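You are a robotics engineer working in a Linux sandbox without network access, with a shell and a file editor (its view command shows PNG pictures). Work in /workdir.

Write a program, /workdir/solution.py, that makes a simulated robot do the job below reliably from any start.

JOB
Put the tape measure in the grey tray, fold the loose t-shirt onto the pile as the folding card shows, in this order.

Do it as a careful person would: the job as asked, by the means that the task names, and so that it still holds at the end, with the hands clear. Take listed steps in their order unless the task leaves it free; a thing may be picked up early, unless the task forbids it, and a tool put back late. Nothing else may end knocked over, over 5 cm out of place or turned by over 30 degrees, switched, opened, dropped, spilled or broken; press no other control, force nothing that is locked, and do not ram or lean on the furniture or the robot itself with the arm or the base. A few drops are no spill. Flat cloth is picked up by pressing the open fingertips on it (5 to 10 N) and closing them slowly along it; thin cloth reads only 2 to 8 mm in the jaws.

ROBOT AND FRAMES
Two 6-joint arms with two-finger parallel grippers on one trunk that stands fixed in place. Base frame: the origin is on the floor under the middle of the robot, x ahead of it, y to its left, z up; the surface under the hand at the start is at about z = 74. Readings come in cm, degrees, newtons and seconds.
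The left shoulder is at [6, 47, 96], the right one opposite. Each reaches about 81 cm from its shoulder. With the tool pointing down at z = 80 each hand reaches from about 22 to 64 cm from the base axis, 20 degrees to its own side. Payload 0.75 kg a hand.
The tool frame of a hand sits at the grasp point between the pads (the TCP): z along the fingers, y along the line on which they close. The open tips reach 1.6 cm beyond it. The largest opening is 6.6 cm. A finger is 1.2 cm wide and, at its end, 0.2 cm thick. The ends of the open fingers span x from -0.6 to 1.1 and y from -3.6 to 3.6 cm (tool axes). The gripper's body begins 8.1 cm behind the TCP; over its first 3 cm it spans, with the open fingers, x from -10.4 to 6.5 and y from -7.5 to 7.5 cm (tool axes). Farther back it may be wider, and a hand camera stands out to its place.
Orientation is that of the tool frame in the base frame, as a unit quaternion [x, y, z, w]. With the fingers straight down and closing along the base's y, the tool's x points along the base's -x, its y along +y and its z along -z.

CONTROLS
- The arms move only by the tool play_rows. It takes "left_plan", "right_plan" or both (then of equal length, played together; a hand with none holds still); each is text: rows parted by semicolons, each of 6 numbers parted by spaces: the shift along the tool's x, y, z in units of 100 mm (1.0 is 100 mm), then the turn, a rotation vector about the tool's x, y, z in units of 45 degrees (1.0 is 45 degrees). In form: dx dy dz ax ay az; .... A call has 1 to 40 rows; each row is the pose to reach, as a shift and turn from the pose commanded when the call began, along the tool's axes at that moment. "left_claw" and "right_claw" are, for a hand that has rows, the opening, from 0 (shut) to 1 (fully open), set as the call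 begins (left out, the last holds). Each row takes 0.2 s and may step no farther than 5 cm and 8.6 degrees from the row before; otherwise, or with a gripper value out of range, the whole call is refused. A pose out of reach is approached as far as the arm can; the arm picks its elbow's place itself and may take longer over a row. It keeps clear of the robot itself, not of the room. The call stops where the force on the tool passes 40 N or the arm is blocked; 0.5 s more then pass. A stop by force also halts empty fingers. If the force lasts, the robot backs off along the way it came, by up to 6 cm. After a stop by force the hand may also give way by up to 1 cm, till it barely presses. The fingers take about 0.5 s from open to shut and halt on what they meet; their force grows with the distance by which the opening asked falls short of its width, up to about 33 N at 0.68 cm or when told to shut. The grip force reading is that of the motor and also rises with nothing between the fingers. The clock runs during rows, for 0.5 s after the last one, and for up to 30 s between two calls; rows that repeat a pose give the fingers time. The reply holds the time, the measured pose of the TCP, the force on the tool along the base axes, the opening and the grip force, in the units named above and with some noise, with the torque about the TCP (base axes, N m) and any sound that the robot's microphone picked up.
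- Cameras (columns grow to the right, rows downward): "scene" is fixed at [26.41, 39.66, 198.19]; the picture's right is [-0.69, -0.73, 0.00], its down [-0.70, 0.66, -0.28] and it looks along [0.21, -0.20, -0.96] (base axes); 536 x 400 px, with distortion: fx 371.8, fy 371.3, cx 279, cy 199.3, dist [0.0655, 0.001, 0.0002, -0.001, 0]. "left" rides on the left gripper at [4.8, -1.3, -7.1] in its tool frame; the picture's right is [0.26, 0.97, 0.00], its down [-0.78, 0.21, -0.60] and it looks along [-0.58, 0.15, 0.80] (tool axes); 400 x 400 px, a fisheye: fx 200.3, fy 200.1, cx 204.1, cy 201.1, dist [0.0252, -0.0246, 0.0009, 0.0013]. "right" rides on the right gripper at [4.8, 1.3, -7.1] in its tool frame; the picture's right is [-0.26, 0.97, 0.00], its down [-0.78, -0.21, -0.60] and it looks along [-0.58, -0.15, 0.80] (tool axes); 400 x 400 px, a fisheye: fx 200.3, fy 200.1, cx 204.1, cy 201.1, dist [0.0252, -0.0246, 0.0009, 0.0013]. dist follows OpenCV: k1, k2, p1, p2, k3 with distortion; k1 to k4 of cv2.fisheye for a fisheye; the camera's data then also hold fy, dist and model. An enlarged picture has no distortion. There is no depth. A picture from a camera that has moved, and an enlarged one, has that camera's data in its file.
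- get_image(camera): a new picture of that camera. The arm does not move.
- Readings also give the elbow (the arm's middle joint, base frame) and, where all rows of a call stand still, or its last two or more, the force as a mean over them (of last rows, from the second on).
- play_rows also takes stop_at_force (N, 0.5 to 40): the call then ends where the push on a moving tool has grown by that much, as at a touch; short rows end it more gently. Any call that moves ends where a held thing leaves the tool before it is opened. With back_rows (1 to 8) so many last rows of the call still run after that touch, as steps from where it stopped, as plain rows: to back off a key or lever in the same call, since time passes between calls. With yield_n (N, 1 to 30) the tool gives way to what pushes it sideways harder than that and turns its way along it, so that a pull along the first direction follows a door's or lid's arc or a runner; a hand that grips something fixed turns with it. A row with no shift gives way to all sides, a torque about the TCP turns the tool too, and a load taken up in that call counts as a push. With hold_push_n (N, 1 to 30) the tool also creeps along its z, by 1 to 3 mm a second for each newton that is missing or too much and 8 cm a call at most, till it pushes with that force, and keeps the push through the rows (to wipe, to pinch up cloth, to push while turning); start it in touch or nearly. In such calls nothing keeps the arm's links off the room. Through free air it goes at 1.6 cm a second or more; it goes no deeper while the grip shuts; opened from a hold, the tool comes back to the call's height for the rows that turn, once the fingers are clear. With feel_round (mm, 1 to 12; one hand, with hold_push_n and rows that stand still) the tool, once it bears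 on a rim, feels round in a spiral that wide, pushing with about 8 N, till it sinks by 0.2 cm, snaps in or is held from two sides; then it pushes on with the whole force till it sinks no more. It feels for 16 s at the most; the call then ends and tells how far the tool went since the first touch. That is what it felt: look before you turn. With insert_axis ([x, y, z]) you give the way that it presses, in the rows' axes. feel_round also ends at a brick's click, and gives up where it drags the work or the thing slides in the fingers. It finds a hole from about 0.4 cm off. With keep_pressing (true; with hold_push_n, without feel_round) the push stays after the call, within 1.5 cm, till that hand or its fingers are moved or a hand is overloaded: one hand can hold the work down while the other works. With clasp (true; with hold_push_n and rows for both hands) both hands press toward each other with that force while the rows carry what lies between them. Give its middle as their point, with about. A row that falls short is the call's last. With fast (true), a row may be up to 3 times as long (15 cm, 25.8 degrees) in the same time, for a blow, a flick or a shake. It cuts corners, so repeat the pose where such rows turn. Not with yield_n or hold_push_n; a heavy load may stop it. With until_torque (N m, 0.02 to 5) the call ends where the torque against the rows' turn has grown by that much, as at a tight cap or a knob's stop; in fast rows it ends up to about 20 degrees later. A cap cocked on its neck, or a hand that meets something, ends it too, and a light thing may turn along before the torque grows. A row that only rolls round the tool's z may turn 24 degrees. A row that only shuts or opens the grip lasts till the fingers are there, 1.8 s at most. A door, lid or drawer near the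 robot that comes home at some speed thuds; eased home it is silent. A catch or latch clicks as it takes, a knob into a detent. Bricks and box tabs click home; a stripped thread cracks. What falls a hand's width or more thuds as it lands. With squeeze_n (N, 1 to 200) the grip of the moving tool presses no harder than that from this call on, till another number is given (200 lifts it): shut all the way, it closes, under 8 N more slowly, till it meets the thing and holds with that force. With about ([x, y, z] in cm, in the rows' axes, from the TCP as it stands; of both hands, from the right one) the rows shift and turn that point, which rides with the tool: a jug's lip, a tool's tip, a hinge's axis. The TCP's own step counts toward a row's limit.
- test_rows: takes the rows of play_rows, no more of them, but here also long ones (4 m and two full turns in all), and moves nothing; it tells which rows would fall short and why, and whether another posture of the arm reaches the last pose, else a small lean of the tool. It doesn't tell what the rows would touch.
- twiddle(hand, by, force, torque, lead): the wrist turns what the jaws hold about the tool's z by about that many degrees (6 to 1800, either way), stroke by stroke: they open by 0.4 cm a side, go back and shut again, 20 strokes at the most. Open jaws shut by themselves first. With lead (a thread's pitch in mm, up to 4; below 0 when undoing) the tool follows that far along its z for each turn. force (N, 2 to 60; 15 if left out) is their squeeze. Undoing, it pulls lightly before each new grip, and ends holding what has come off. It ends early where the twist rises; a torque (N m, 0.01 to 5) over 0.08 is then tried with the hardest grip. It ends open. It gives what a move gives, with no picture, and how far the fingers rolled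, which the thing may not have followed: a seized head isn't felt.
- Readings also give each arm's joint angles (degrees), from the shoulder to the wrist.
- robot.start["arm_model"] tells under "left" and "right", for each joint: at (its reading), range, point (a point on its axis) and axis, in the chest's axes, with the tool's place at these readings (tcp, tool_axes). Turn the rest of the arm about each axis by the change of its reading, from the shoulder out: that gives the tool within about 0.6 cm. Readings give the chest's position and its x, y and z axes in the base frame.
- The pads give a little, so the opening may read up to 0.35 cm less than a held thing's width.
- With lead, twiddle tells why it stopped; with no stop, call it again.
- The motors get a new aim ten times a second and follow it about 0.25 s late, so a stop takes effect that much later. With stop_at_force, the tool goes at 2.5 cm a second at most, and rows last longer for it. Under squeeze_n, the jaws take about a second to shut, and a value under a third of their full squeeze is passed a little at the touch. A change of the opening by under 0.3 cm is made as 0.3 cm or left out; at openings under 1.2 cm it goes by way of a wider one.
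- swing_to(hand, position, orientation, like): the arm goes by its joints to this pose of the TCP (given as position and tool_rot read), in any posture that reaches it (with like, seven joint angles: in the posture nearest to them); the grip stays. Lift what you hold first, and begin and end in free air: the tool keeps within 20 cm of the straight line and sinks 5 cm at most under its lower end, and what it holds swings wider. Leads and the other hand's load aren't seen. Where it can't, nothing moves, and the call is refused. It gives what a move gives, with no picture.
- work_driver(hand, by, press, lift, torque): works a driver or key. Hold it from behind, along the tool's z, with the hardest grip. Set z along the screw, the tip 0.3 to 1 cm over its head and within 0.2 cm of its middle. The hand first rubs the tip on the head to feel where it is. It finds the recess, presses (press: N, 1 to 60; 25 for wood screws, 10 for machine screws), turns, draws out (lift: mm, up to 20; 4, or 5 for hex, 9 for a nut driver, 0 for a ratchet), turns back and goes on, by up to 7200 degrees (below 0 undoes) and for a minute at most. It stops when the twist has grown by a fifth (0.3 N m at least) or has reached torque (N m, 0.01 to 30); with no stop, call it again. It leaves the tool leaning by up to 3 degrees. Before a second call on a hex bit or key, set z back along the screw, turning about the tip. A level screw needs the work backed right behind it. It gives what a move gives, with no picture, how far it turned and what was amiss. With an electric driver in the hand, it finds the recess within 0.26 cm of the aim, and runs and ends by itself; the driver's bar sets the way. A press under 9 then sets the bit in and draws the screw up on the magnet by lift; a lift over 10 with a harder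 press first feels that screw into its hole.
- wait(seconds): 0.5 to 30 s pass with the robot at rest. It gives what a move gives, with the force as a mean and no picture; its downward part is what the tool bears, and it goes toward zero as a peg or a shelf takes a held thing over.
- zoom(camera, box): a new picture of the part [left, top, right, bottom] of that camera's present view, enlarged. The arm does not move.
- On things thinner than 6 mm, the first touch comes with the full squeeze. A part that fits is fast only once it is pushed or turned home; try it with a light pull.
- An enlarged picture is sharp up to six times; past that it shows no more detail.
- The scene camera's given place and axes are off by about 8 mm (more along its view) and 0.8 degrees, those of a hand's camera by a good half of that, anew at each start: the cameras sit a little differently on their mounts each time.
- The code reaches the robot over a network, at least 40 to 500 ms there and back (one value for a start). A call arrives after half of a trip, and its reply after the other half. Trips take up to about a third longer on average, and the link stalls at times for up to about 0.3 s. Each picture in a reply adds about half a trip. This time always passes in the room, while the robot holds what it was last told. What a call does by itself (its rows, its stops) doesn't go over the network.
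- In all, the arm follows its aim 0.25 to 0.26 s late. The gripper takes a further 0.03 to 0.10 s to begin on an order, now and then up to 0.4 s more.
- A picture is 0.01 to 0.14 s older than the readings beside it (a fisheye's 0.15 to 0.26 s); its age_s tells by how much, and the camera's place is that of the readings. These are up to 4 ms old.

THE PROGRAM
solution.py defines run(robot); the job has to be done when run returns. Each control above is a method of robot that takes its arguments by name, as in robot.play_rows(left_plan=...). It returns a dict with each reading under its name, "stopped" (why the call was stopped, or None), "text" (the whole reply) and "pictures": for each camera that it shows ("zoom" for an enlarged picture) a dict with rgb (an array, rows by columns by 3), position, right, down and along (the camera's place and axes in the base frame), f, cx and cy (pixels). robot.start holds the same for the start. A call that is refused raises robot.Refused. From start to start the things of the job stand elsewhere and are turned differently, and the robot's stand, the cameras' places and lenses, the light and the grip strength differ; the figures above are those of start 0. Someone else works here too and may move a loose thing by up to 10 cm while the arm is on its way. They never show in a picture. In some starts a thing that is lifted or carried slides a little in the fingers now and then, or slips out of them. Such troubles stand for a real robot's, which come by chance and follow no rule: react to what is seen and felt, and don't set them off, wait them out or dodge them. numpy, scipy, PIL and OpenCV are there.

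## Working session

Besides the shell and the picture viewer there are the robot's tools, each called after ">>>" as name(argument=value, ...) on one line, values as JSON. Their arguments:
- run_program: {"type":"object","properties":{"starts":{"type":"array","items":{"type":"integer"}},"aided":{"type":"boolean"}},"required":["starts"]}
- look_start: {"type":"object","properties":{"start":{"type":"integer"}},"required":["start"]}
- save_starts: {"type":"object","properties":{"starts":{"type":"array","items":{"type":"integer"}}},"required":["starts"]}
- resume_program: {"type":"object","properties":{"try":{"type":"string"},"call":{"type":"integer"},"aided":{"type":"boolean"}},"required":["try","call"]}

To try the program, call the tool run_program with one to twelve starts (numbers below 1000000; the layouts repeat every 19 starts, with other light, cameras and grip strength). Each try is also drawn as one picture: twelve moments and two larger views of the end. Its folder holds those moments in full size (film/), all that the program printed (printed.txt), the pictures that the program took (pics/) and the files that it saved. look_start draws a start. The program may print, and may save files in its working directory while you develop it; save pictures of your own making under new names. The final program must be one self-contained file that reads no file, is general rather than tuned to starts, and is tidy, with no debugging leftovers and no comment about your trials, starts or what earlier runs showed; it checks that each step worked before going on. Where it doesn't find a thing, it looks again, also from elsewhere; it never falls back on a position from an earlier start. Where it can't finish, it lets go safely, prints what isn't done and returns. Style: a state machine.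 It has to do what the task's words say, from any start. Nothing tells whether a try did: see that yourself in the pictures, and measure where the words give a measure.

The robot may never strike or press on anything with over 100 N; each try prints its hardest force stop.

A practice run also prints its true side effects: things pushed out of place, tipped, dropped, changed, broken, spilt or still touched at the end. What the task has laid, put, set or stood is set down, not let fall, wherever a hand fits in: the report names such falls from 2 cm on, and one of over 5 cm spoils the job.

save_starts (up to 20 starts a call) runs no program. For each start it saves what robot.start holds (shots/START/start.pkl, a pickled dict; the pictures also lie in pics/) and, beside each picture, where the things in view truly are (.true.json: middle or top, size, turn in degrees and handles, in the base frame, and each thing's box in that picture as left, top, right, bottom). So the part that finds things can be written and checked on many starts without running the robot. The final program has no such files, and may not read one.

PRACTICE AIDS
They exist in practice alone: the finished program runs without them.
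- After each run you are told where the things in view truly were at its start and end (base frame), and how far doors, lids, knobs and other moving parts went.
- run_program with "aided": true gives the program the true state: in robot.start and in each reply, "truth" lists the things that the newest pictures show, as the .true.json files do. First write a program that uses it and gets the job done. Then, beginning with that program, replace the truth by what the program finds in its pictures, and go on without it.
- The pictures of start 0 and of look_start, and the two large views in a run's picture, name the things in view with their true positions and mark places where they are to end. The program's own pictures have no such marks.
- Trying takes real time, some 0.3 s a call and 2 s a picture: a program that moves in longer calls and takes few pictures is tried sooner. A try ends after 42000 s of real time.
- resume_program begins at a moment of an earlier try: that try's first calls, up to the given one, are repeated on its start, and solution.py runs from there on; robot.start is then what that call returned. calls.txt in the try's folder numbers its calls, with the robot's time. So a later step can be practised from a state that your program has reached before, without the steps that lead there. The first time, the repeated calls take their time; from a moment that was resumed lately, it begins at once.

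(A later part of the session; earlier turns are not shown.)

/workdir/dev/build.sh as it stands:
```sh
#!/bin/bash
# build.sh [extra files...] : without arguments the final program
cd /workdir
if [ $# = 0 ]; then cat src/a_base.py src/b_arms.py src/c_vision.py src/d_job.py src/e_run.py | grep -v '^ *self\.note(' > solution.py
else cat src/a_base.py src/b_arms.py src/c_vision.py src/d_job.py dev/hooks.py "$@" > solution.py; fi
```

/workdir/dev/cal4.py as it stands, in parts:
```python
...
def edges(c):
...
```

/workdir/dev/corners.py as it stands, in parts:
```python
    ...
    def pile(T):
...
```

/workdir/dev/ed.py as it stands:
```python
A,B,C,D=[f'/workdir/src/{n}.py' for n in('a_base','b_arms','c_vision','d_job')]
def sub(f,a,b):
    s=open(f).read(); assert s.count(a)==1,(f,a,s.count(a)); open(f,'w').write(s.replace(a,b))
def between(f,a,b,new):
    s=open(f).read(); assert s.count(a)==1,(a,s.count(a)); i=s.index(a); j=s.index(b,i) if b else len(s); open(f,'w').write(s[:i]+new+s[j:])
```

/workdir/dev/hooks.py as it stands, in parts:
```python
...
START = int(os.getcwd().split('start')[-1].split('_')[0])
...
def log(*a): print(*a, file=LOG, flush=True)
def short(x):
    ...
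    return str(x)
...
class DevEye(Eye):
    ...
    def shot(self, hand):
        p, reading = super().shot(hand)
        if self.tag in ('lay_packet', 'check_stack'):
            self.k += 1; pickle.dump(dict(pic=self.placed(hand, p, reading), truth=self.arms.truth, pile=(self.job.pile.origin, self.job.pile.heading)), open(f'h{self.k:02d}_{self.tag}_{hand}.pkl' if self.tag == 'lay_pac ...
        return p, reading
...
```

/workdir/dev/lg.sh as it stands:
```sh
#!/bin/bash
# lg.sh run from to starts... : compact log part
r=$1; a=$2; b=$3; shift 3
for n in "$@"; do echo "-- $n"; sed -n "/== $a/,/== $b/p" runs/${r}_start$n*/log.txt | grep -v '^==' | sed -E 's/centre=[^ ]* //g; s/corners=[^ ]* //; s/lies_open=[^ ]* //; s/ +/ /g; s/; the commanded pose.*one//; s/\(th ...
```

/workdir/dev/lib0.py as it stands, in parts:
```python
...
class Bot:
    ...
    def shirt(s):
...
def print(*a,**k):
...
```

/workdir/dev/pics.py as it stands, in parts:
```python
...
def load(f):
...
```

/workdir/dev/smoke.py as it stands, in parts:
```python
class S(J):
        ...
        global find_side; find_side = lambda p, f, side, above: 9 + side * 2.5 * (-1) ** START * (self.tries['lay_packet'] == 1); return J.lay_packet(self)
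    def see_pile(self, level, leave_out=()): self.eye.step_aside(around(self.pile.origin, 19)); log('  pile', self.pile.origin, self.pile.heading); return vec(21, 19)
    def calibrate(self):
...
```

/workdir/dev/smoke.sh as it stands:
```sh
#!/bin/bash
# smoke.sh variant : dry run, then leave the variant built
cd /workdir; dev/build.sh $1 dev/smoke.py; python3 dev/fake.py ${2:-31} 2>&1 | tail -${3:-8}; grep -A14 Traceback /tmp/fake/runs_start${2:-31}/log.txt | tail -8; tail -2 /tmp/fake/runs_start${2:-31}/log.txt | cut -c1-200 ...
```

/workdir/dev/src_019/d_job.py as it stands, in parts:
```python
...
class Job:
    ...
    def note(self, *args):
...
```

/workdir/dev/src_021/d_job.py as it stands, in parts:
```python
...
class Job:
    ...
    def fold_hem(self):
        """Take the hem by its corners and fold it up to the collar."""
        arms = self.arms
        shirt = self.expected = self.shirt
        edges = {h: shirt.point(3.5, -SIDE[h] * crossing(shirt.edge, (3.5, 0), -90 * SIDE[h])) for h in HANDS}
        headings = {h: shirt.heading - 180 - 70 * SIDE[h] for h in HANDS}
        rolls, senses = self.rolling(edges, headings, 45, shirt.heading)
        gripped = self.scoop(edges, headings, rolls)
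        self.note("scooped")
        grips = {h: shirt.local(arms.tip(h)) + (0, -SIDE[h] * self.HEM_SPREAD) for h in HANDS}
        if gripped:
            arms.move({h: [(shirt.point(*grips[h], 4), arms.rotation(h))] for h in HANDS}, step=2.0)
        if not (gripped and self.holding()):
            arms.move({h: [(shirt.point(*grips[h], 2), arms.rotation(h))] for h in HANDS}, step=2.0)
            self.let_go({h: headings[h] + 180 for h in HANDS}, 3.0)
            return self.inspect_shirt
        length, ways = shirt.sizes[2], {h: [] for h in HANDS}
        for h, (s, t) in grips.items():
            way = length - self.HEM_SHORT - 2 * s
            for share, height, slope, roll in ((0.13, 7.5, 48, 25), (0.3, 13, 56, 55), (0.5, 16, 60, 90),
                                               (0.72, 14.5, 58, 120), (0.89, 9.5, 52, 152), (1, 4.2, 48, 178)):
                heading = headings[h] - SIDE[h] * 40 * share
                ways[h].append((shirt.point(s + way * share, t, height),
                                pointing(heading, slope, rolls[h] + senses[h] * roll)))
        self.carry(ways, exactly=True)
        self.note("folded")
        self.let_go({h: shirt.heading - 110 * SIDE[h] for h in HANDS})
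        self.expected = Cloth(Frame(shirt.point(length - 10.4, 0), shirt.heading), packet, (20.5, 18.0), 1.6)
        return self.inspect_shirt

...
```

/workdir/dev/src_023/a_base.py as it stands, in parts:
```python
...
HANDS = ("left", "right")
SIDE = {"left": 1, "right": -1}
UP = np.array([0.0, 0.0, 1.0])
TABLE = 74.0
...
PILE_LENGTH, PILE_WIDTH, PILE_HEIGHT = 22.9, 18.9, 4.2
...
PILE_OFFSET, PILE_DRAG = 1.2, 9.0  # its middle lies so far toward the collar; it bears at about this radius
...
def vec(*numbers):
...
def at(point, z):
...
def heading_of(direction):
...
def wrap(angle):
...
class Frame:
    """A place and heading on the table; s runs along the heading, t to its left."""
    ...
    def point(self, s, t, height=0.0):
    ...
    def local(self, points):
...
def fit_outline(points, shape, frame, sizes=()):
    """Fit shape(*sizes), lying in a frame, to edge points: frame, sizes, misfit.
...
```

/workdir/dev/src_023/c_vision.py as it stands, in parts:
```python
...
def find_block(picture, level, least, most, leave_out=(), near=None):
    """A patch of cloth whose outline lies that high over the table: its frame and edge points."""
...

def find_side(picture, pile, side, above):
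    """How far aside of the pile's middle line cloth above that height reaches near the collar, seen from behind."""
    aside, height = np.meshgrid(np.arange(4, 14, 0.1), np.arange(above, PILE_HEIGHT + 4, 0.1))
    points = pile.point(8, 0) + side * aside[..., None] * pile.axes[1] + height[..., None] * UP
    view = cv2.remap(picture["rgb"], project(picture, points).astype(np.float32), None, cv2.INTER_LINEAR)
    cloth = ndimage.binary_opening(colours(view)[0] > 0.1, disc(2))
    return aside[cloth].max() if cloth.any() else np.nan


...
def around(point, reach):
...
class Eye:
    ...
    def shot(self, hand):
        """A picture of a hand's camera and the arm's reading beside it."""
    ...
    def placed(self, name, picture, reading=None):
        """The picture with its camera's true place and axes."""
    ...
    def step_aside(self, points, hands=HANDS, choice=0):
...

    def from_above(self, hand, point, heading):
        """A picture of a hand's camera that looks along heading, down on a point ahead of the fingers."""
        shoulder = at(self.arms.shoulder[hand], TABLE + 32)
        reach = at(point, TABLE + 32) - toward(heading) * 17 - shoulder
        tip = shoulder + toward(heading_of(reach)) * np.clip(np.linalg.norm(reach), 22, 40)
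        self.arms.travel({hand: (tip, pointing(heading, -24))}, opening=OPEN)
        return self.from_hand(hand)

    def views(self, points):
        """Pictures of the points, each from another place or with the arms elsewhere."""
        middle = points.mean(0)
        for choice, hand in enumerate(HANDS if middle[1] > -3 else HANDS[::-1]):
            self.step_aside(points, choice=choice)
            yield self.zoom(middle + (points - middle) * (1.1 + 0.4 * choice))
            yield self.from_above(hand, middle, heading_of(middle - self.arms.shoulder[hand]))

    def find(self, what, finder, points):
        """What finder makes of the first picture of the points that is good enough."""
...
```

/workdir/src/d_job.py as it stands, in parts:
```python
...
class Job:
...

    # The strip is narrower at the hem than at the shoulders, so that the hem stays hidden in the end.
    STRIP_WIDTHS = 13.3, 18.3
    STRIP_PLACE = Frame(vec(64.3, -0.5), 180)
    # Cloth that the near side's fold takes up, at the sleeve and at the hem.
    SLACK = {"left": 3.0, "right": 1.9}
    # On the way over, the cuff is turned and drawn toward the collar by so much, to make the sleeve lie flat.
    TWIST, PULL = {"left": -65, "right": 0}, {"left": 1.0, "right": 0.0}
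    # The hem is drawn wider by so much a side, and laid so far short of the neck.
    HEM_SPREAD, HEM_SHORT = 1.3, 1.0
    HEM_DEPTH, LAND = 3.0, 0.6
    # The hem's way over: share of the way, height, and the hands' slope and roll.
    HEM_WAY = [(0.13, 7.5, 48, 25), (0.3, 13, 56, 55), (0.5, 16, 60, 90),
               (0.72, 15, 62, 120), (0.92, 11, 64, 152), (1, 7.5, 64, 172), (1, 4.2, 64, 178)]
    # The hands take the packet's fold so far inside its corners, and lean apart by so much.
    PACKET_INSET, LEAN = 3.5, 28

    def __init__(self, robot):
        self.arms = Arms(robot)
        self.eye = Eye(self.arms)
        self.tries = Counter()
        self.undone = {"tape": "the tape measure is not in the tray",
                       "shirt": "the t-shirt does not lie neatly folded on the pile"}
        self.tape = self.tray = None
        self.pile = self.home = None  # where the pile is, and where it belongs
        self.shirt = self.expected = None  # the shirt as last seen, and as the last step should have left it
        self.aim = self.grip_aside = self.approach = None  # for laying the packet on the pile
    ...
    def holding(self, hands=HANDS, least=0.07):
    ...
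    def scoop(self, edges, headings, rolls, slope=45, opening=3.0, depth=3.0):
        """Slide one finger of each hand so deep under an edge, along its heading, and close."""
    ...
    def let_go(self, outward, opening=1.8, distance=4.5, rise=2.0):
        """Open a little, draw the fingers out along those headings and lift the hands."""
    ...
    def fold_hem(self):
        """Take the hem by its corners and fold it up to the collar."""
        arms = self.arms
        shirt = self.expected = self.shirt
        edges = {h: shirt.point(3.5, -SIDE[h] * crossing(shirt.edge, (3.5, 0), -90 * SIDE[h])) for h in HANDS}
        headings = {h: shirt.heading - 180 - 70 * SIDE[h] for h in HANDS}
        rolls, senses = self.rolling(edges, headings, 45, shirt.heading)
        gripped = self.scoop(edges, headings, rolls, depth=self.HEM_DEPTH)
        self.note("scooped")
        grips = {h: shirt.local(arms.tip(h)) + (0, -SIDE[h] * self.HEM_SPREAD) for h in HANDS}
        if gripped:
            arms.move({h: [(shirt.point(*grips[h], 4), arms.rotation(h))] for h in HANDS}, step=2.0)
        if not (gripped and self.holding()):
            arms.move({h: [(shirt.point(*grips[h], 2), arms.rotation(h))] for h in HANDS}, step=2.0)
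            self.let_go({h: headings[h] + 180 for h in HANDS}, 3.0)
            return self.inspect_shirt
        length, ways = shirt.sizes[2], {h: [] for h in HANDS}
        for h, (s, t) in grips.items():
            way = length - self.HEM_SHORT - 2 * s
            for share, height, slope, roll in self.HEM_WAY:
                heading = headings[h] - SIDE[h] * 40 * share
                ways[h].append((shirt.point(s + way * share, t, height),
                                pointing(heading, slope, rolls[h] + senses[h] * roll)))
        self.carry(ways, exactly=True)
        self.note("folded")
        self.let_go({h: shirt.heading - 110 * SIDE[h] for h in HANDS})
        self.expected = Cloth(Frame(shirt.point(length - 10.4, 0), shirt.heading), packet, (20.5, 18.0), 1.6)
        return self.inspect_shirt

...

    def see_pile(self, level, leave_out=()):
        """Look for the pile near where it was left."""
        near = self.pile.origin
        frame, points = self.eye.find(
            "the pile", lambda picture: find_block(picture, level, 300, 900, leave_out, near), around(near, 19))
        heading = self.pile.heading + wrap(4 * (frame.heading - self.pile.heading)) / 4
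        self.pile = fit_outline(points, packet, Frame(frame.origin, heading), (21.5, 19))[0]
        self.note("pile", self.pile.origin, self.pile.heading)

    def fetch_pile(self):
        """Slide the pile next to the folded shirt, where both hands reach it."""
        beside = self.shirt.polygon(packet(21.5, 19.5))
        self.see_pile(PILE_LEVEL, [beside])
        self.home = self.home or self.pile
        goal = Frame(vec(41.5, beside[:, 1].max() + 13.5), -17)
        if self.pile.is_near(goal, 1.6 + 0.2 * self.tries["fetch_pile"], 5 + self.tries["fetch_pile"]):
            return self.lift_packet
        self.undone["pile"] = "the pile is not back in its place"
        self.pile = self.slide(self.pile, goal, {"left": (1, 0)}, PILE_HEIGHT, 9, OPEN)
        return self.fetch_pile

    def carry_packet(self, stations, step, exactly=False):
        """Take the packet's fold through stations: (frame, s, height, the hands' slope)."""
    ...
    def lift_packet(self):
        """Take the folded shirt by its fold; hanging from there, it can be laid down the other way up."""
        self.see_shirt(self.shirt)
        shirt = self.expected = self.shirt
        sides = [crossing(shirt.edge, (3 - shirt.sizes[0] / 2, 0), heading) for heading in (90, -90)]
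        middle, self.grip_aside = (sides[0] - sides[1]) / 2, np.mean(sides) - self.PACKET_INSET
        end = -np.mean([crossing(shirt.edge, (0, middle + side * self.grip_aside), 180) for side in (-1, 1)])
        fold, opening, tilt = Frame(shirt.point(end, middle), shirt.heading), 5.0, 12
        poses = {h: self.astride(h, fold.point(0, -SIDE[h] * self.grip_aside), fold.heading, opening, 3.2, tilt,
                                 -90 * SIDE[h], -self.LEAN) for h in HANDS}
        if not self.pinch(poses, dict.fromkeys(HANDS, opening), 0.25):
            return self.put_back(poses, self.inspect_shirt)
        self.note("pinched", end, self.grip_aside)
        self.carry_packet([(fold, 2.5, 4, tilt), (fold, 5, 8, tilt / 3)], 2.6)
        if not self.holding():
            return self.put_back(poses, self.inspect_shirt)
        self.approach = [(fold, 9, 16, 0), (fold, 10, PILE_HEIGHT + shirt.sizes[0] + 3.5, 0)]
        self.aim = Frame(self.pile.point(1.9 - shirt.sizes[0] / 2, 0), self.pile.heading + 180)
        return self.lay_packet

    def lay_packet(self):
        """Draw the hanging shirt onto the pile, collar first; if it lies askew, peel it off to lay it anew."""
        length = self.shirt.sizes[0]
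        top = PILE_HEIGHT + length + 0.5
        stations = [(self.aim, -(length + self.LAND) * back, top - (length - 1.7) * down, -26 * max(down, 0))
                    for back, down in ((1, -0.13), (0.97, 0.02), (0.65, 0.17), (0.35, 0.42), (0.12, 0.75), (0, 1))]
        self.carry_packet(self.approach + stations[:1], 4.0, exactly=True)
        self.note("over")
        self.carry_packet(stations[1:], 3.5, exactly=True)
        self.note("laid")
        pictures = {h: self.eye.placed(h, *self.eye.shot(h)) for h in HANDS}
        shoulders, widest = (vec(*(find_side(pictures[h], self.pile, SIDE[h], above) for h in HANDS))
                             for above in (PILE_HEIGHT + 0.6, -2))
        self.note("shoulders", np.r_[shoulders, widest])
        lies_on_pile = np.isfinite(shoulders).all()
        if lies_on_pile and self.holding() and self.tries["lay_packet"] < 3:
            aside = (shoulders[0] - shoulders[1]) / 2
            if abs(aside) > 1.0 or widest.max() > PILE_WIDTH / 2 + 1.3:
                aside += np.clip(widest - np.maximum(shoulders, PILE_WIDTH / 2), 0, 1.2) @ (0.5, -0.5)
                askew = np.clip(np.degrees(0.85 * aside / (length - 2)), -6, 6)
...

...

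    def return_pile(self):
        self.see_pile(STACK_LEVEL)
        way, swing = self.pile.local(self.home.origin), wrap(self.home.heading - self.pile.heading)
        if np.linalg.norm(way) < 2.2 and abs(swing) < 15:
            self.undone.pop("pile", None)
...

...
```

```bash
cd /workdir; python3 - <<'EOF'
exec(open('dev/ed.py').read())
sub(D,'''    # The hem is drawn wider by so much a side, and laid so far short of the neck.
    HEM_SPREAD, HEM_SHORT = 1.3, 1.0
    HEM_DEPTH, LAND = 3.0, 0.6
''','''    # The hem is drawn wider by so much a side, and laid so far short of the neck.
    HEM_SPREAD, HEM_SHORT = 1.3, 1.0
''')
sub(D,'''    PACKET_INSET, LEAN = 3.5, 28
''','''    PACKET_INSET, LEAN = 3.5, 28
    # The packet is laid so far beyond its place on the pile, and pulled back in these stages.
    BEYOND = 3.4, 1.4, 0.0
''')
sub(D,'gripped = self.scoop(edges, headings, rolls, depth=self.HEM_DEPTH)','gripped = self.scoop(edges, headings, rolls)')
between(D,'    def see_pile(self','    def fetch_pile','''    def see_pile(self, level, leave_out=()):
        """Look for the pile near where it was left, first from above."""
        def finder(picture):
            return find_block(picture, level, 300, 900, leave_out, near)

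        near = self.pile.origin
        frame, points = finder(self.eye.from_above("left", near)) or self.eye.find("the pile", finder, around(near, 19))
        heading = self.pile.heading + wrap(4 * (frame.heading - self.pile.heading)) / 4
        self.pile = fit_outline(points, packet, Frame(frame.origin, heading), (21.5, 19))[0]
        self.note("pile", self.pile.origin, self.pile.heading)

''')
sub(C,'''    def from_above(self, hand, point, heading):
        """A picture of a hand's camera that looks along heading, down on a point ahead of the fingers."""
        shoulder = at(self.arms.shoulder[hand], TABLE + 32)
''','''    def from_above(self, hand, point, turned=0):
        """A picture of a hand's camera that looks down on a point ahead of the fingers."""
        shoulder = at(self.arms.shoulder[hand], TABLE + 32)
        heading = heading_of(point - shoulder) + turned
''')
sub(C,'yield self.from_above(hand, middle, heading_of(middle - self.arms.shoulder[hand]))','yield self.from_above(hand, middle)')
sub(D,'self.aim = Frame(self.pile.point(1.9 - shirt.sizes[0] / 2, 0), self.pile.heading + 180)','self.aim = Frame(self.pile.point(0.6 - shirt.sizes[0] / 2, 0), self.pile.heading + 180)')
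between(D,'    def lay_packet(self','    def return_pile','''    def laying(self):
        """The stations of the fold from hanging over the pile's far end to lying beyond its place."""
        length = self.shirt.sizes[0]
        return [(self.aim, -self.BEYOND[0] - (length - 0.6) * ahead,
                 PILE_HEIGHT + 2.2 + (length - 1.7) * (1 - down), -26 * max(down, 0))
                for ahead, down in ((1, -0.13), (0.97, 0.02), (0.65, 0.17), (0.35, 0.42), (0.12, 0.75), (0, 1))]

    def lay_packet(self):
        """Draw the hanging shirt onto the pile, collar first."""
        first, *others = self.laying()
        self.carry_packet(self.approach + [first], 4.0, exactly=True)
        self.note("over")
        self.carry_packet(others, 3.5, exactly=True)
        self.note("laid")
        return self.align_packet

    def see_sides(self, beyond):
        """How far the laid shirt reaches to the left and the right: with its shoulders, and with any part."""
        pictures = {h: self.eye.placed(h, *self.eye.shot(h)) for h in HANDS}
        across = Frame(self.pile.point(8 + beyond, 0), self.pile.heading)
        sides = [vec(*(find_side(pictures[h], across, SIDE[h], above) for h in HANDS))
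                 for above in (PILE_HEIGHT + 0.6, -2)]
        self.note("shoulders", np.ravel(sides))
        return sides

    def align_packet(self):
        """Pull the shirt into its place, steering its shoulders to the middle; if a flap hangs down, lay it anew."""
        heading, (height, slope) = self.aim.heading, self.laying()[-1][2:]
        shoulders, widest = self.see_sides(self.BEYOND[0])
        lies_on_pile = np.isfinite(shoulders).all()
        for begin, end in zip(self.BEYOND, self.BEYOND[1:]):
            if not (np.isfinite(shoulders).all() and self.holding()):
                break
            askew = np.degrees(1.2 * (shoulders[0] - shoulders[1]) / 2 / (self.shirt.sizes[0] - 2))
            steer = np.clip(wrap(heading - askew - self.pile.heading - 180), -8, 8) - wrap(heading - self.pile.heading - 180)
            self.carry_packet([(Frame(self.aim.origin, heading + steer * min(1.6 * u, 1)), -begin - (end - begin) * u,
                                height, slope) for u in (0.3, 0.65, 1)], 0.6, exactly=True)
            heading += steer
            self.note("steered", steer)
            shoulders, widest = self.see_sides(end)
        flaps = widest > np.maximum(shoulders + 0.5, PILE_WIDTH / 2 + 1.3)
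        if flaps.any() and self.holding() and self.tries["lay_packet"] < 3:
            self.aim = Frame(self.aim.origin, heading + flaps @ (-5, 5))
            self.approach = self.laying()[-2:0:-1]
            return self.lay_packet
        self.let_go(dict.fromkeys(HANDS, heading), 3.0, 3.0, 1.8)
        return self.check_stack if lies_on_pile else self.inspect_shirt

    def check_stack(self):
        """Look down on the pile: nothing of the shirt may reach far over its edges."""
        self.eye.step_aside(around(self.pile.origin, 12), ["right"])
        for turned in (20, -10):
            picture = self.eye.from_above("left", self.pile.origin, turned)
            block = find_block(picture, PILE_HEIGHT + 1.2, 300, 900, near=self.pile.origin)
            if block is not None:
                beyond = abs(self.pile.local(block[1]) - (PILE_OFFSET, 0)) - vec(PILE_LENGTH, PILE_WIDTH) / 2
                self.note("beyond", beyond.max(0))
                if (beyond < (3.0, 2.0)).all():
                    del self.undone["shirt"]
                    break
        return self.return_pile

''')
sub(D,'if np.linalg.norm(way) < 2.2 and abs(swing) < 15:','if np.linalg.norm(way) < 1.6 + 0.3 * self.tries["return_pile"] and abs(swing) < 15:')
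between(C,'def find_side(','    view = cv2.remap','''def find_side(picture, across, side, above):
    """How far aside of the frame across cloth above that height reaches, seen from behind."""
    aside, height = np.meshgrid(np.arange(4, 14, 0.1), np.arange(above, PILE_HEIGHT + 4, 0.1))
    points = across.origin + side * aside[..., None] * across.axes[1] + height[..., None] * UP
''')
EOF
grep -n "aim\b" src/d_job.py
```

```text
38:        self.aim = self.grip_aside = self.approach = None  # for laying the packet on the pile
458:        self.aim = Frame(self.pile.point(0.6 - shirt.sizes[0] / 2, 0), self.pile.heading + 180)
464:        return [(self.aim, -self.BEYOND[0] - (length - 0.6) * ahead,
488:        heading, (height, slope) = self.aim.heading, self.laying()[-1][2:]
496:            self.carry_packet([(Frame(self.aim.origin, heading + steer * min(1.6 * u, 1)), -begin - (end - begin) * u,
503:            self.aim = Frame(self.aim.origin, heading + flaps @ (-5, 5))
```

```bash
cd /workdir; python3 - <<'EOF'
exec(open('dev/ed.py').read())
between(D,'        heading, (height, slope) = self.aim','        flaps = widest','''        heading, square, (height, slope) = self.aim.heading, self.pile.heading + 180, self.laying()[-1][2:]
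        shoulders, widest = self.see_sides(self.BEYOND[0])
        lies_on_pile = np.isfinite(shoulders).all()
        for begin, end in zip(self.BEYOND, self.BEYOND[1:]):
            if not (np.isfinite(shoulders).all() and self.holding()):
                break
            askew = np.degrees((shoulders[0] - shoulders[1]) / 2 / (self.shirt.sizes[0] - 2))
            steered = np.clip(heading - 1.2 * askew, square - 8, square + 8)
            self.carry_packet([(Frame(self.aim.origin, np.interp(u, (0, 0.6), (heading, steered))),
                                (begin - end) * u - begin, height, slope) for u in (0.3, 0.65, 1)], 0.6, exactly=True)
            self.note("steered", steered - square)
            heading = steered
            shoulders, widest = self.see_sides(end)
''')
import pickle,glob,numpy as np
exec(''.join(open(f'/workdir/src/{f}.py').read() for f in('a_base',)))
for f in sorted(glob.glob('runs/024*/both_dragged.pkl')):
    d=pickle.load(open(f,'rb')); S=[t for t in d['truth'] if t['name']=='blue t-shirt'][0]; P=sorted([t for t in d['truth'] if t['name']=='folded blue t-shirt'],key=lambda t:-t['centre'][2])[0]
    E=Frame(*d['pile']); T=Frame(P['centre'],P['yaw']+90); print(f[-20:-17],'neck est',E.local(S['neck']).round(1),'true',T.local(S['neck']).round(1),'tips',T.local((d['tips']['left']+d['tips']['right'])/2).round(1),'box',T.local(np.array(S['corners']))[:,0].round(1))
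EOF
cat > dev/v_25.py <<'EOF'
class J(DevJob):
    pass
def make(robot): return J(robot)
EOF
sed -i "s/if self.tag in ('lay_packet', 'check_stack'):/if self.tag in ('align_packet', 'check_stack', 'fetch_pile', 'return_pile'):/; s/if self.tag == 'lay_packet' else 'v99_stacked.pkl'/if self.tag != 'check_stack' else 'v99_stacked.pkl'/" dev/hooks.py
python3 - <<'EOF'
s=open('/workdir/dev/smoke.py').read()
s=s.replace('''    def lay_packet(self):
        global find_side; find_side = lambda p, f, side, above: 9 + side * 2.5 * (-1) ** START * (self.tries['lay_packet'] == 1); return J.lay_packet(self)''','''    def align_packet(self):
        global find_side; find_side = lambda p, f, side, above: 9 + side * 1.5 * (-1) ** START * (self.tries['lay_packet'] == 1) + 4 * (above < 0) * (side == 1) * (self.tries['lay_packet'] == 1); return J.align_packet(self)''')
s=s.replace("self.eye.step_aside(around(self.pile.origin, 19)); log(","self.eye.from_above('left', self.pile.origin); log(")
open('/workdir/dev/smoke.py','w').write(s)
EOF
for s in 79 80; do dev/smoke.sh dev/v_25.py $s 60 | grep -vE "calibrate|roll2.}  end" | cut -c1-170 | head -12; grep -E "steered|shoulders|== (lay|align)" /tmp/fake/runs_start$s/log.txt | cut -c1-120| head -20; done
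```

```text
t67 neck est [ 9.7 -0.4] true [10.2 -0.7] tips [-8.1  0.6] box [12.3  9.9 -8.9 -8.5]
t69 neck est [11.1  0.3] true [10.5  0.8] tips [-9.2  0.9] box [ 9.8  9.  -9.3 -9.1]
t71 neck est [10.2 -0.8] true [10.9  0.2] tips [-7.8  0.9] box [11.1  9.9 -8.2 -8.6]
t73 neck est [10.5 -1.6] true [ 9.1 -1.7] tips [-10.    0.2] box [10.5  8.6 -9.8 -9.7]
t75 neck est [10.1  0.6] true [10.8 -0.3] tips [-7.5  0.8] box [10.7 10.4 -8.5 -8.7]
t77 neck est [ 9.7 -0.1] true [ 9.8 -1.3] tips [-8.2  0.2] box [ 9.1  9.9 -8.8 -9.5]
--- 79
call 50 fold_near_side left {'singular'}  end [33.3 20.9 80.2] q [ -33.   17.  140. -119.   24.   59.]
call 114 lay_packet left {'singular'}  end [ 55.6  19.6 102.7] q [-13.  44.  43. -52.  94.  90.]
    clock 215.2
Done.
== finish #144 t=211.0 real=2
end {} 215.2 2
== lay_packet #99 t=158.6 real=1
== align_packet #103 t=167.2 real=2
  shoulders [ 7.5 10.5 11.5 10.5]
  #107 steered 5.6 | l [34.7 23.7 80.4] F[ 0  0 -1] w0.3 | r [32.6 12.9 80.4] F[ 1 -1  1] w0.3
  shoulders [ 7.5 10.5 11.5 10.5]
  #111 steered 8.0 | l [33.1 24.  80.4] F[ 0  0 -1] w0.3 | r [31.4 13.1 80.4] F[ 1 -1  1] w0.3
  shoulders [ 7.5 10.5 11.5 10.5]
== lay_packet #113 t=172.2 real=2
== align_packet #117 t=179.8 real=2
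  shoulders [9. 9. 9. 9.]
  #121 steered 3.0 | l [35.  23.6 80.4] F[ 0  0 -1] w0.3 | r [32.3 12.9 80.4] F[ 1 -1  1] w0.3
  shoulders [9. 9. 9. 9.]
  #125 steered 3.0 | l [33.6 23.9 80.4] F[ 0  0 -1] w0.3 | r [30.9 13.2 80.4] F[ 1 -1  1] w0.3
  shoulders [9. 9. 9. 9.]
--- 80
call 50 fold_near_side left {'singular'}  end [33.3 23.2 80.2] q [ -28.   16.  142. -116.   26.   60.]
call 129 align_packet right  {'platform': 1.3} end [26.4 16.  90.6] q [ 81.  57.  35. -34.  68.  18.]
    clock 219.0
Done.
== finish #144 t=213.6 real=2
end {} 219.0 3
== lay_packet #99 t=158.2 real=2
== align_packet #103 t=166.8 real=2
  shoulders [10.5  7.5 14.5  7.5]
  #107 steered -5.6 | l [35.7 24.5 80.4] F[-1  0  0] w0.3 | r [31.5 14.3 80.4] F[ 1  0 -1] w0.3
  shoulders [10.5  7.5 14.5  7.5]
  #111 steered -8.0 | l [34.6 24.9 80.4] F[-1  0  0] w0.3 | r [29.9 15.  80.4] F[ 1  0 -1] w0.3
  shoulders [10.5  7.5 14.5  7.5]
== lay_packet #113 t=172.0 real=2
== align_packet #117 t=181.6 real=2
  shoulders [9. 9. 9. 9.]
  #121 steered -8.0 | l [35.9 24.3 80.4] F[-1  0  0] w0.3 | r [31.2 14.4 80.4] F[ 1  0 -1] w0.3
  shoulders [9. 9. 9. 9.]
  #125 steered -8.0 | l [34.6 24.9 80.4] F[-1  0  0] w0.3 | r [29.9 15.  80.4] F[ 1  0 -1] w0.3
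  shoulders [9. 9. 9. 9.]
```

```bash
cd /workdir; python3 - <<'EOF'
import pickle,glob,numpy as np
exec(''.join(open(f'/workdir/src/{f}.py').read() for f in('a_base',)))
for D in sorted(glob.glob('runs/024*')):
  out=[D[-2:]]
  for tag in ('up','over','laid','dragged'):
    try: d=pickle.load(open(f'{D}/both_{tag}.pkl','rb'))
    except FileNotFoundError: continue
    P=sorted([t for t in d['truth'] if t['name']=='folded blue t-shirt'],key=lambda t:-t['centre'][2]); S=[t for t in d['truth'] if t['name']=='blue t-shirt'][0]
    if not P: out.append(tag+' -'); continue
    E=Frame(*d['pile']); out.append(f"{tag} {E.local(P[0]['centre']).round(1)} {wrap(P[0]['yaw']+90-E.heading):.0f}"+(f" neck {E.local(S['neck']).round(1)}" if tag in('laid','dragged') else ''))
  print(*out)
EOF
```

```text
67 up [ 1.6 -0.4] 1 over [ 1.6 -0.4] 1 laid [ 1.6 -0.4] 1 neck [12.3 -1.2] dragged [-0.5 -0.3] 3 neck [ 9.7 -0.4]
68 up [ 1.7 -0.3] 1 over [ 1.7 -0.3] 1 laid [ 1.7 -0.3] 1 neck [10.2  2.7]
69 up [ 2.2 -0.8] 1 over [ 2.2 -0.8] 1 laid [ 2.2 -0.8] 1 neck [13.8  0.2] dragged [ 0.6 -0.7] 2 neck [11.1  0.3]
70 up [ 1.3 -0.3] 1 over [ 1.3 -0.3] 1 laid [ 1.3 -0.3] 1 neck [10.5 -0.6]
71 up [ 1.5 -0.7] 1 over [ 1.5 -0.7] 1 laid [ 1.5 -0.7] 1 neck [13.3 -0.5] dragged [-0.7 -1. ] 0 neck [10.2 -0.8]
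72 up [ 1.7 -0.3] -0 over [ 1.7 -0.3] -0 laid [ 1.7 -0.3] -0 neck [10.7  1.4]
73 up [ 1.7 -0.1] 1 over [ 1.7 -0.1] 1 laid [ 1.7 -0.1] 1 neck [12.6 -3.4] dragged [ 1.3 -0.2] 1 neck [10.5 -1.6]
74 up [ 1.3 -0.1] 1 over [ 1.3 -0.1] 1 laid [ 1.3 -0.1] 1 neck [12.2 -0.4]
75 up [ 1.1 -0.4] 1 over [ 1.1 -0.4] 1 laid [ 1.1 -0.4] 1 neck [12.4 -1.4] dragged [-0.6  0. ] 4 neck [10.1  0.6]
76 up [ 0.5 -0.1] 1 over [ 0.5 -0.1] 1 laid [ 0.5 -0.1] 1 neck [ 8.4 -0.3]
77 up [1.3 0.2] 1 over [1.3 0.2] 1 laid [1.3 0.2] 1 neck [12.1 -1.1] dragged [-0.2  0.5] 4 neck [ 9.7 -0.1]
78 up [ 1.8 -0.5] 2 over [ 1.8 -0.5] 2 laid [ 1.8 -0.5] 2 neck [11.1  0.7]
```

```bash
cd /workdir; python3 - <<'EOF'
exec(open('dev/ed.py').read())
sub(D,'''    # The packet is laid so far beyond its place on the pile, and pulled back in these stages.
    BEYOND = 3.4, 1.4, 0.0
''','''    # The fold's way down onto the pile: how far it is still ahead and up, as shares of the packet's length.
    DESCENT = [(1, 1.13), (0.97, 0.98), (0.65, 0.83), (0.35, 0.58), (0.14, 0.28), (0.07, 0.17)]
    # The packet is laid so far beyond its place, and pulled back in these stages.
    BEYOND = 3.0, 1.3, 0.0
''')
sub(D,'self.pile.point(0.6 - shirt.sizes[0] / 2, 0)','self.pile.point(1.7 - shirt.sizes[0] / 2, 0)')
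between(D,'    def laying(self','    def see_sides','''    def station(self, ahead, up, beyond=BEYOND[0], heading=None):
        """The fold's station on its way down onto the pile."""
        length = self.shirt.sizes[0]
        return (Frame(self.aim.origin, self.aim.heading if heading is None else heading),
                -beyond - (length - 0.6) * ahead, PILE_HEIGHT + 2.2 + (length - 1.7) * up, -26 * max(1 - up, 0))

    def lay_packet(self):
        """Draw the hanging shirt onto the pile, collar first, but keep its fold clear of the pile."""
        first, *others = (self.station(*shares) for shares in self.DESCENT)
        self.carry_packet(self.approach + [first], 4.0, exactly=True)
        self.note("over")
        self.carry_packet(others, 3.5, exactly=True)
        self.note("laid")
        return self.align_packet

''')
between(D,'        heading, square, (height','    def check_stack','''        square = self.pile.heading + 180
        shoulders, widest = self.see_sides(self.BEYOND[0])
        lies_on_pile = np.isfinite(shoulders).all()
        for begin, end in zip(self.BEYOND, self.BEYOND[1:]):
            askew = np.degrees(np.nan_to_num(shoulders[0] - shoulders[1]) / 2 / (self.shirt.sizes[0] - 2))
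            headings = self.aim.heading, np.clip(self.aim.heading - 1.2 * askew, square - 8, square + 8)
            self.carry_packet([self.station(*self.DESCENT[-1], begin + (end - begin) * u, np.interp(u, (0, 0.6), headings))
                               for u in (0.3, 0.65, 1)], 0.6, exactly=True)
            self.aim = Frame(self.aim.origin, headings[1])
            self.note("steered", headings[1] - square)
            shoulders, widest = self.see_sides(end)
        flaps = widest > np.maximum(shoulders + 0.5, PILE_WIDTH / 2 + 1.3)
        if flaps.any() and self.holding() and self.tries["lay_packet"] < 3:
            self.approach = [self.station(*shares, 0) for shares in self.DESCENT[-2:0:-1]]
            self.aim = Frame(self.aim.origin, np.clip(self.aim.heading + flaps @ (-5, 5), square - 8, square + 8))
            return self.lay_packet
        self.carry_packet([self.station(0, 0, 0)], 1.5)
        self.note("lowered")
        self.let_go(dict.fromkeys(HANDS, self.aim.heading), 3.0, 3.0, 1.8)
        return self.check_stack if lies_on_pile else self.inspect_shirt

''')
EOF
cat > dev/v_25.py <<'EOF'
class J(DevJob):
    def see_sides(self, beyond):
        sides = super().see_sides(beyond)
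        T = self.arms.truth or []; P = sorted([t for t in T if t['name'] == 'folded blue t-shirt'], key=lambda t: -t['centre'][2]); S = [t for t in T if t['name'] == 'blue t-shirt']
        if P and S: log('  true pile', self.pile.local(P[0]['centre']), short(wrap(P[0]['yaw'] + 90 - self.pile.heading)), 'neck', self.pile.local(S[0]['neck']), 'hem', self.pile.local(np.array(S[0]['own_corners'])[:2])[:, 1])
        return sides
def make(robot): return J(robot)
EOF
for s in 79 80; do dev/smoke.sh dev/v_25.py $s 60 | grep -vE "calibrate|roll2.}  end" | cut -c1-170 | head -12; grep -E "steered|lowered|== (lay|align)" /tmp/fake/runs_start$s/log.txt | cut -c1-120| head -20; done; awk 'length>120' src/*
```

```text
--- 79
call 50 fold_near_side left {'singular'}  end [33.3 20.9 80.2] q [ -33.   17.  140. -119.   24.   59.]
    clock 215.9
Done.
== finish #145 t=211.7 real=2
end {} 215.9 2
  #29 lowered 75.0 | l [44.7 20.9 88. ] F[ 0  0 -1] w6.59 | r [ 49.6 -28.9  75. ] F[ 1 -1  1] w0.3
== lay_packet #99 t=158.6 real=1
== align_packet #103 t=167.2 real=2
  #107 steered 5.6 | l [37.1 23.1 83.6] F[ 0  0 -1] w0.3 | r [34.9 12.3 83.6] F[ 1 -1  1] w0.3
  #111 steered 8.0 | l [35.6 23.5 83.6] F[ 0  0 -1] w0.3 | r [33.8 12.6 83.6] F[ 1 -1  1] w0.3
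== lay_packet #113 t=172.0 real=2
== align_packet #117 t=179.4 real=2
  #121 steered 3.0 | l [37.3 22.9 83.6] F[ 0  0 -1] w0.3 | r [34.6 12.3 83.6] F[ 1 -1  1] w0.3
  #125 steered 3.0 | l [36.  23.2 83.6] F[ 0  0 -1] w0.3 | r [33.3 12.6 83.6] F[ 1 -1  1] w0.3
  #128 lowered | l [34.7 23.6 80.4] F[ 0  0 -1] w0.3 | r [32.  12.9 80.4] F[ 1 -1  1] w0.3
--- 80
call 50 fold_near_side left {'singular'}  end [33.3 23.2 80.2] q [ -28.   16.  142. -116.   26.   60.]
    clock 218.5
Done.
== finish #145 t=213.1 real=2
end {} 218.5 2
  #29 lowered 75.0 | l [44.7 20.9 88. ] F[-1  0  0] w6.59 | r [ 47.7 -25.5  75. ] F[ 1  0 -1] w0.3
== lay_packet #99 t=158.2 real=1
== align_packet #103 t=166.8 real=1
  #107 steered -5.6 | l [37.9 23.7 83.6] F[-1  0  0] w0.3 | r [33.7 13.5 83.6] F[ 1  0 -1] w0.3
  #111 steered -8.0 | l [36.9 24.  83.6] F[-1  0  0] w0.3 | r [32.3 14.  83.6] F[ 1  0 -1] w0.3
== lay_packet #113 t=171.6 real=1
== align_packet #117 t=180.4 real=2
  #121 steered -8.0 | l [38.1 23.5 83.6] F[-1  0  0] w0.3 | r [33.4 13.5 83.6] F[ 1  0 -1] w0.3
  #125 steered -8.0 | l [36.9 24.  83.6] F[-1  0  0] w0.3 | r [32.3 14.  83.6] F[ 1  0 -1] w0.3
  #128 lowered | l [35.6 24.6 80.4] F[-1  0  0] w0.3 | r [31.  14.6 80.4] F[ 1  0 -1] w0.3
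            self.carry_packet([self.station(*self.DESCENT[-1], begin + (end - begin) * u, np.interp(u, (0, 0.6), headings))
```

```bash
cd /workdir; python3 - <<'EOF'
exec(open('dev/ed.py').read())
sub(D,'''            self.carry_packet([self.station(*self.DESCENT[-1], begin + (end - begin) * u, np.interp(u, (0, 0.6), headings))
                               for u in (0.3, 0.65, 1)], 0.6, exactly=True)
''','''            stations = [self.station(*self.DESCENT[-1], begin + (end - begin) * u, np.interp(u, (0, 0.6), headings))
                        for u in (0.3, 0.65, 1)]
            self.carry_packet(stations, 0.6, exactly=True)
''')
EOF
W=170 dev/lg.sh 022 spread_face_down fold_near_side 53; grep -c "== take_tape" runs/02[1-4]*/log.txt | awk -F: '$2>2'; grep -l "moved\|someone\|slid in\|left the" runs/02[1-4]*/log.txt; dev/smoke.sh dev/v_25.py 79 1; cp -r src dev/src_025
```

```text
-- 53
 shirt [25.4 7.3] 6.6 pile [48.2 48.3] yaw=-81.0 yaw=-83.0 lane 6.6
 #43 pressed | l [66.1 20.9 75.9] F[-16 9 7] w4.0 | r [26.6 16.6 75.1] F[ -4 -11 11] w6.6
 #44 closed | l [66.2 20.8 76.4] F[-31 16 9] w0.0 | r [26.5 17. 75. ] F[ 0 -1 7] w0.39
 #50 pressed | l [66.1 20.7 75.8] F[-29 15 8] w4.0 | r [26.5 17. 75. ] F[ 0 -2 8] w0.39
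 #51 closed | l [66.3 20.6 76.4] F[-27 14 10] w0.0 | r [26.5 17. 75. ] F[ 0 -2 8] w0.39
 #57 pressed | l [65.9 20.7 76. ] F[-24 12 8] w4.0 | r [26.5 17.1 75. ] F[-1 0 9] w0.39
 #58 closed | l [66.3 20.5 76.9] F[-34 17 10] w0.0 | r [26.5 17.1 75. ] F[ 0 -2 8] w0.39
 shirt [24.7 7.6] 6.3 pile [48.2 48.3] yaw=-81.0 yaw=-83.0 lane 6.6
 #69 pressed | l [65.4 20.8 75.2] F[-7 4 7] w4.0 | r [26.2 17.5 75.1] F[ -4 -13 12] w6.6
 #70 closed | l [65.5 20.7 75.1] F[-4 3 9] w0.39 | r [26.3 17.9 75. ] F[ 1 1 10] w0.44
 #70 pinched | l [65.5 20.7 75.1] F[-4 3 9] w0.39 | r [26.3 17.9 75. ] F[ 1 1 10] w0.44
 #73 laid | l [62.3 26.5 76. ] F[-14 6 2] w0.36 | r [ 62.1 -12.5 76.5] F[-14 -5 4] w0.42
 seen [ 58.7 -16. 74. ] 94.9 [7.1 8.9] | top_z=76.4 neck=[55.7,26.2,74.2]
Done.
== finish #145 t=211.7 real=2
end {} 215.9 2
```

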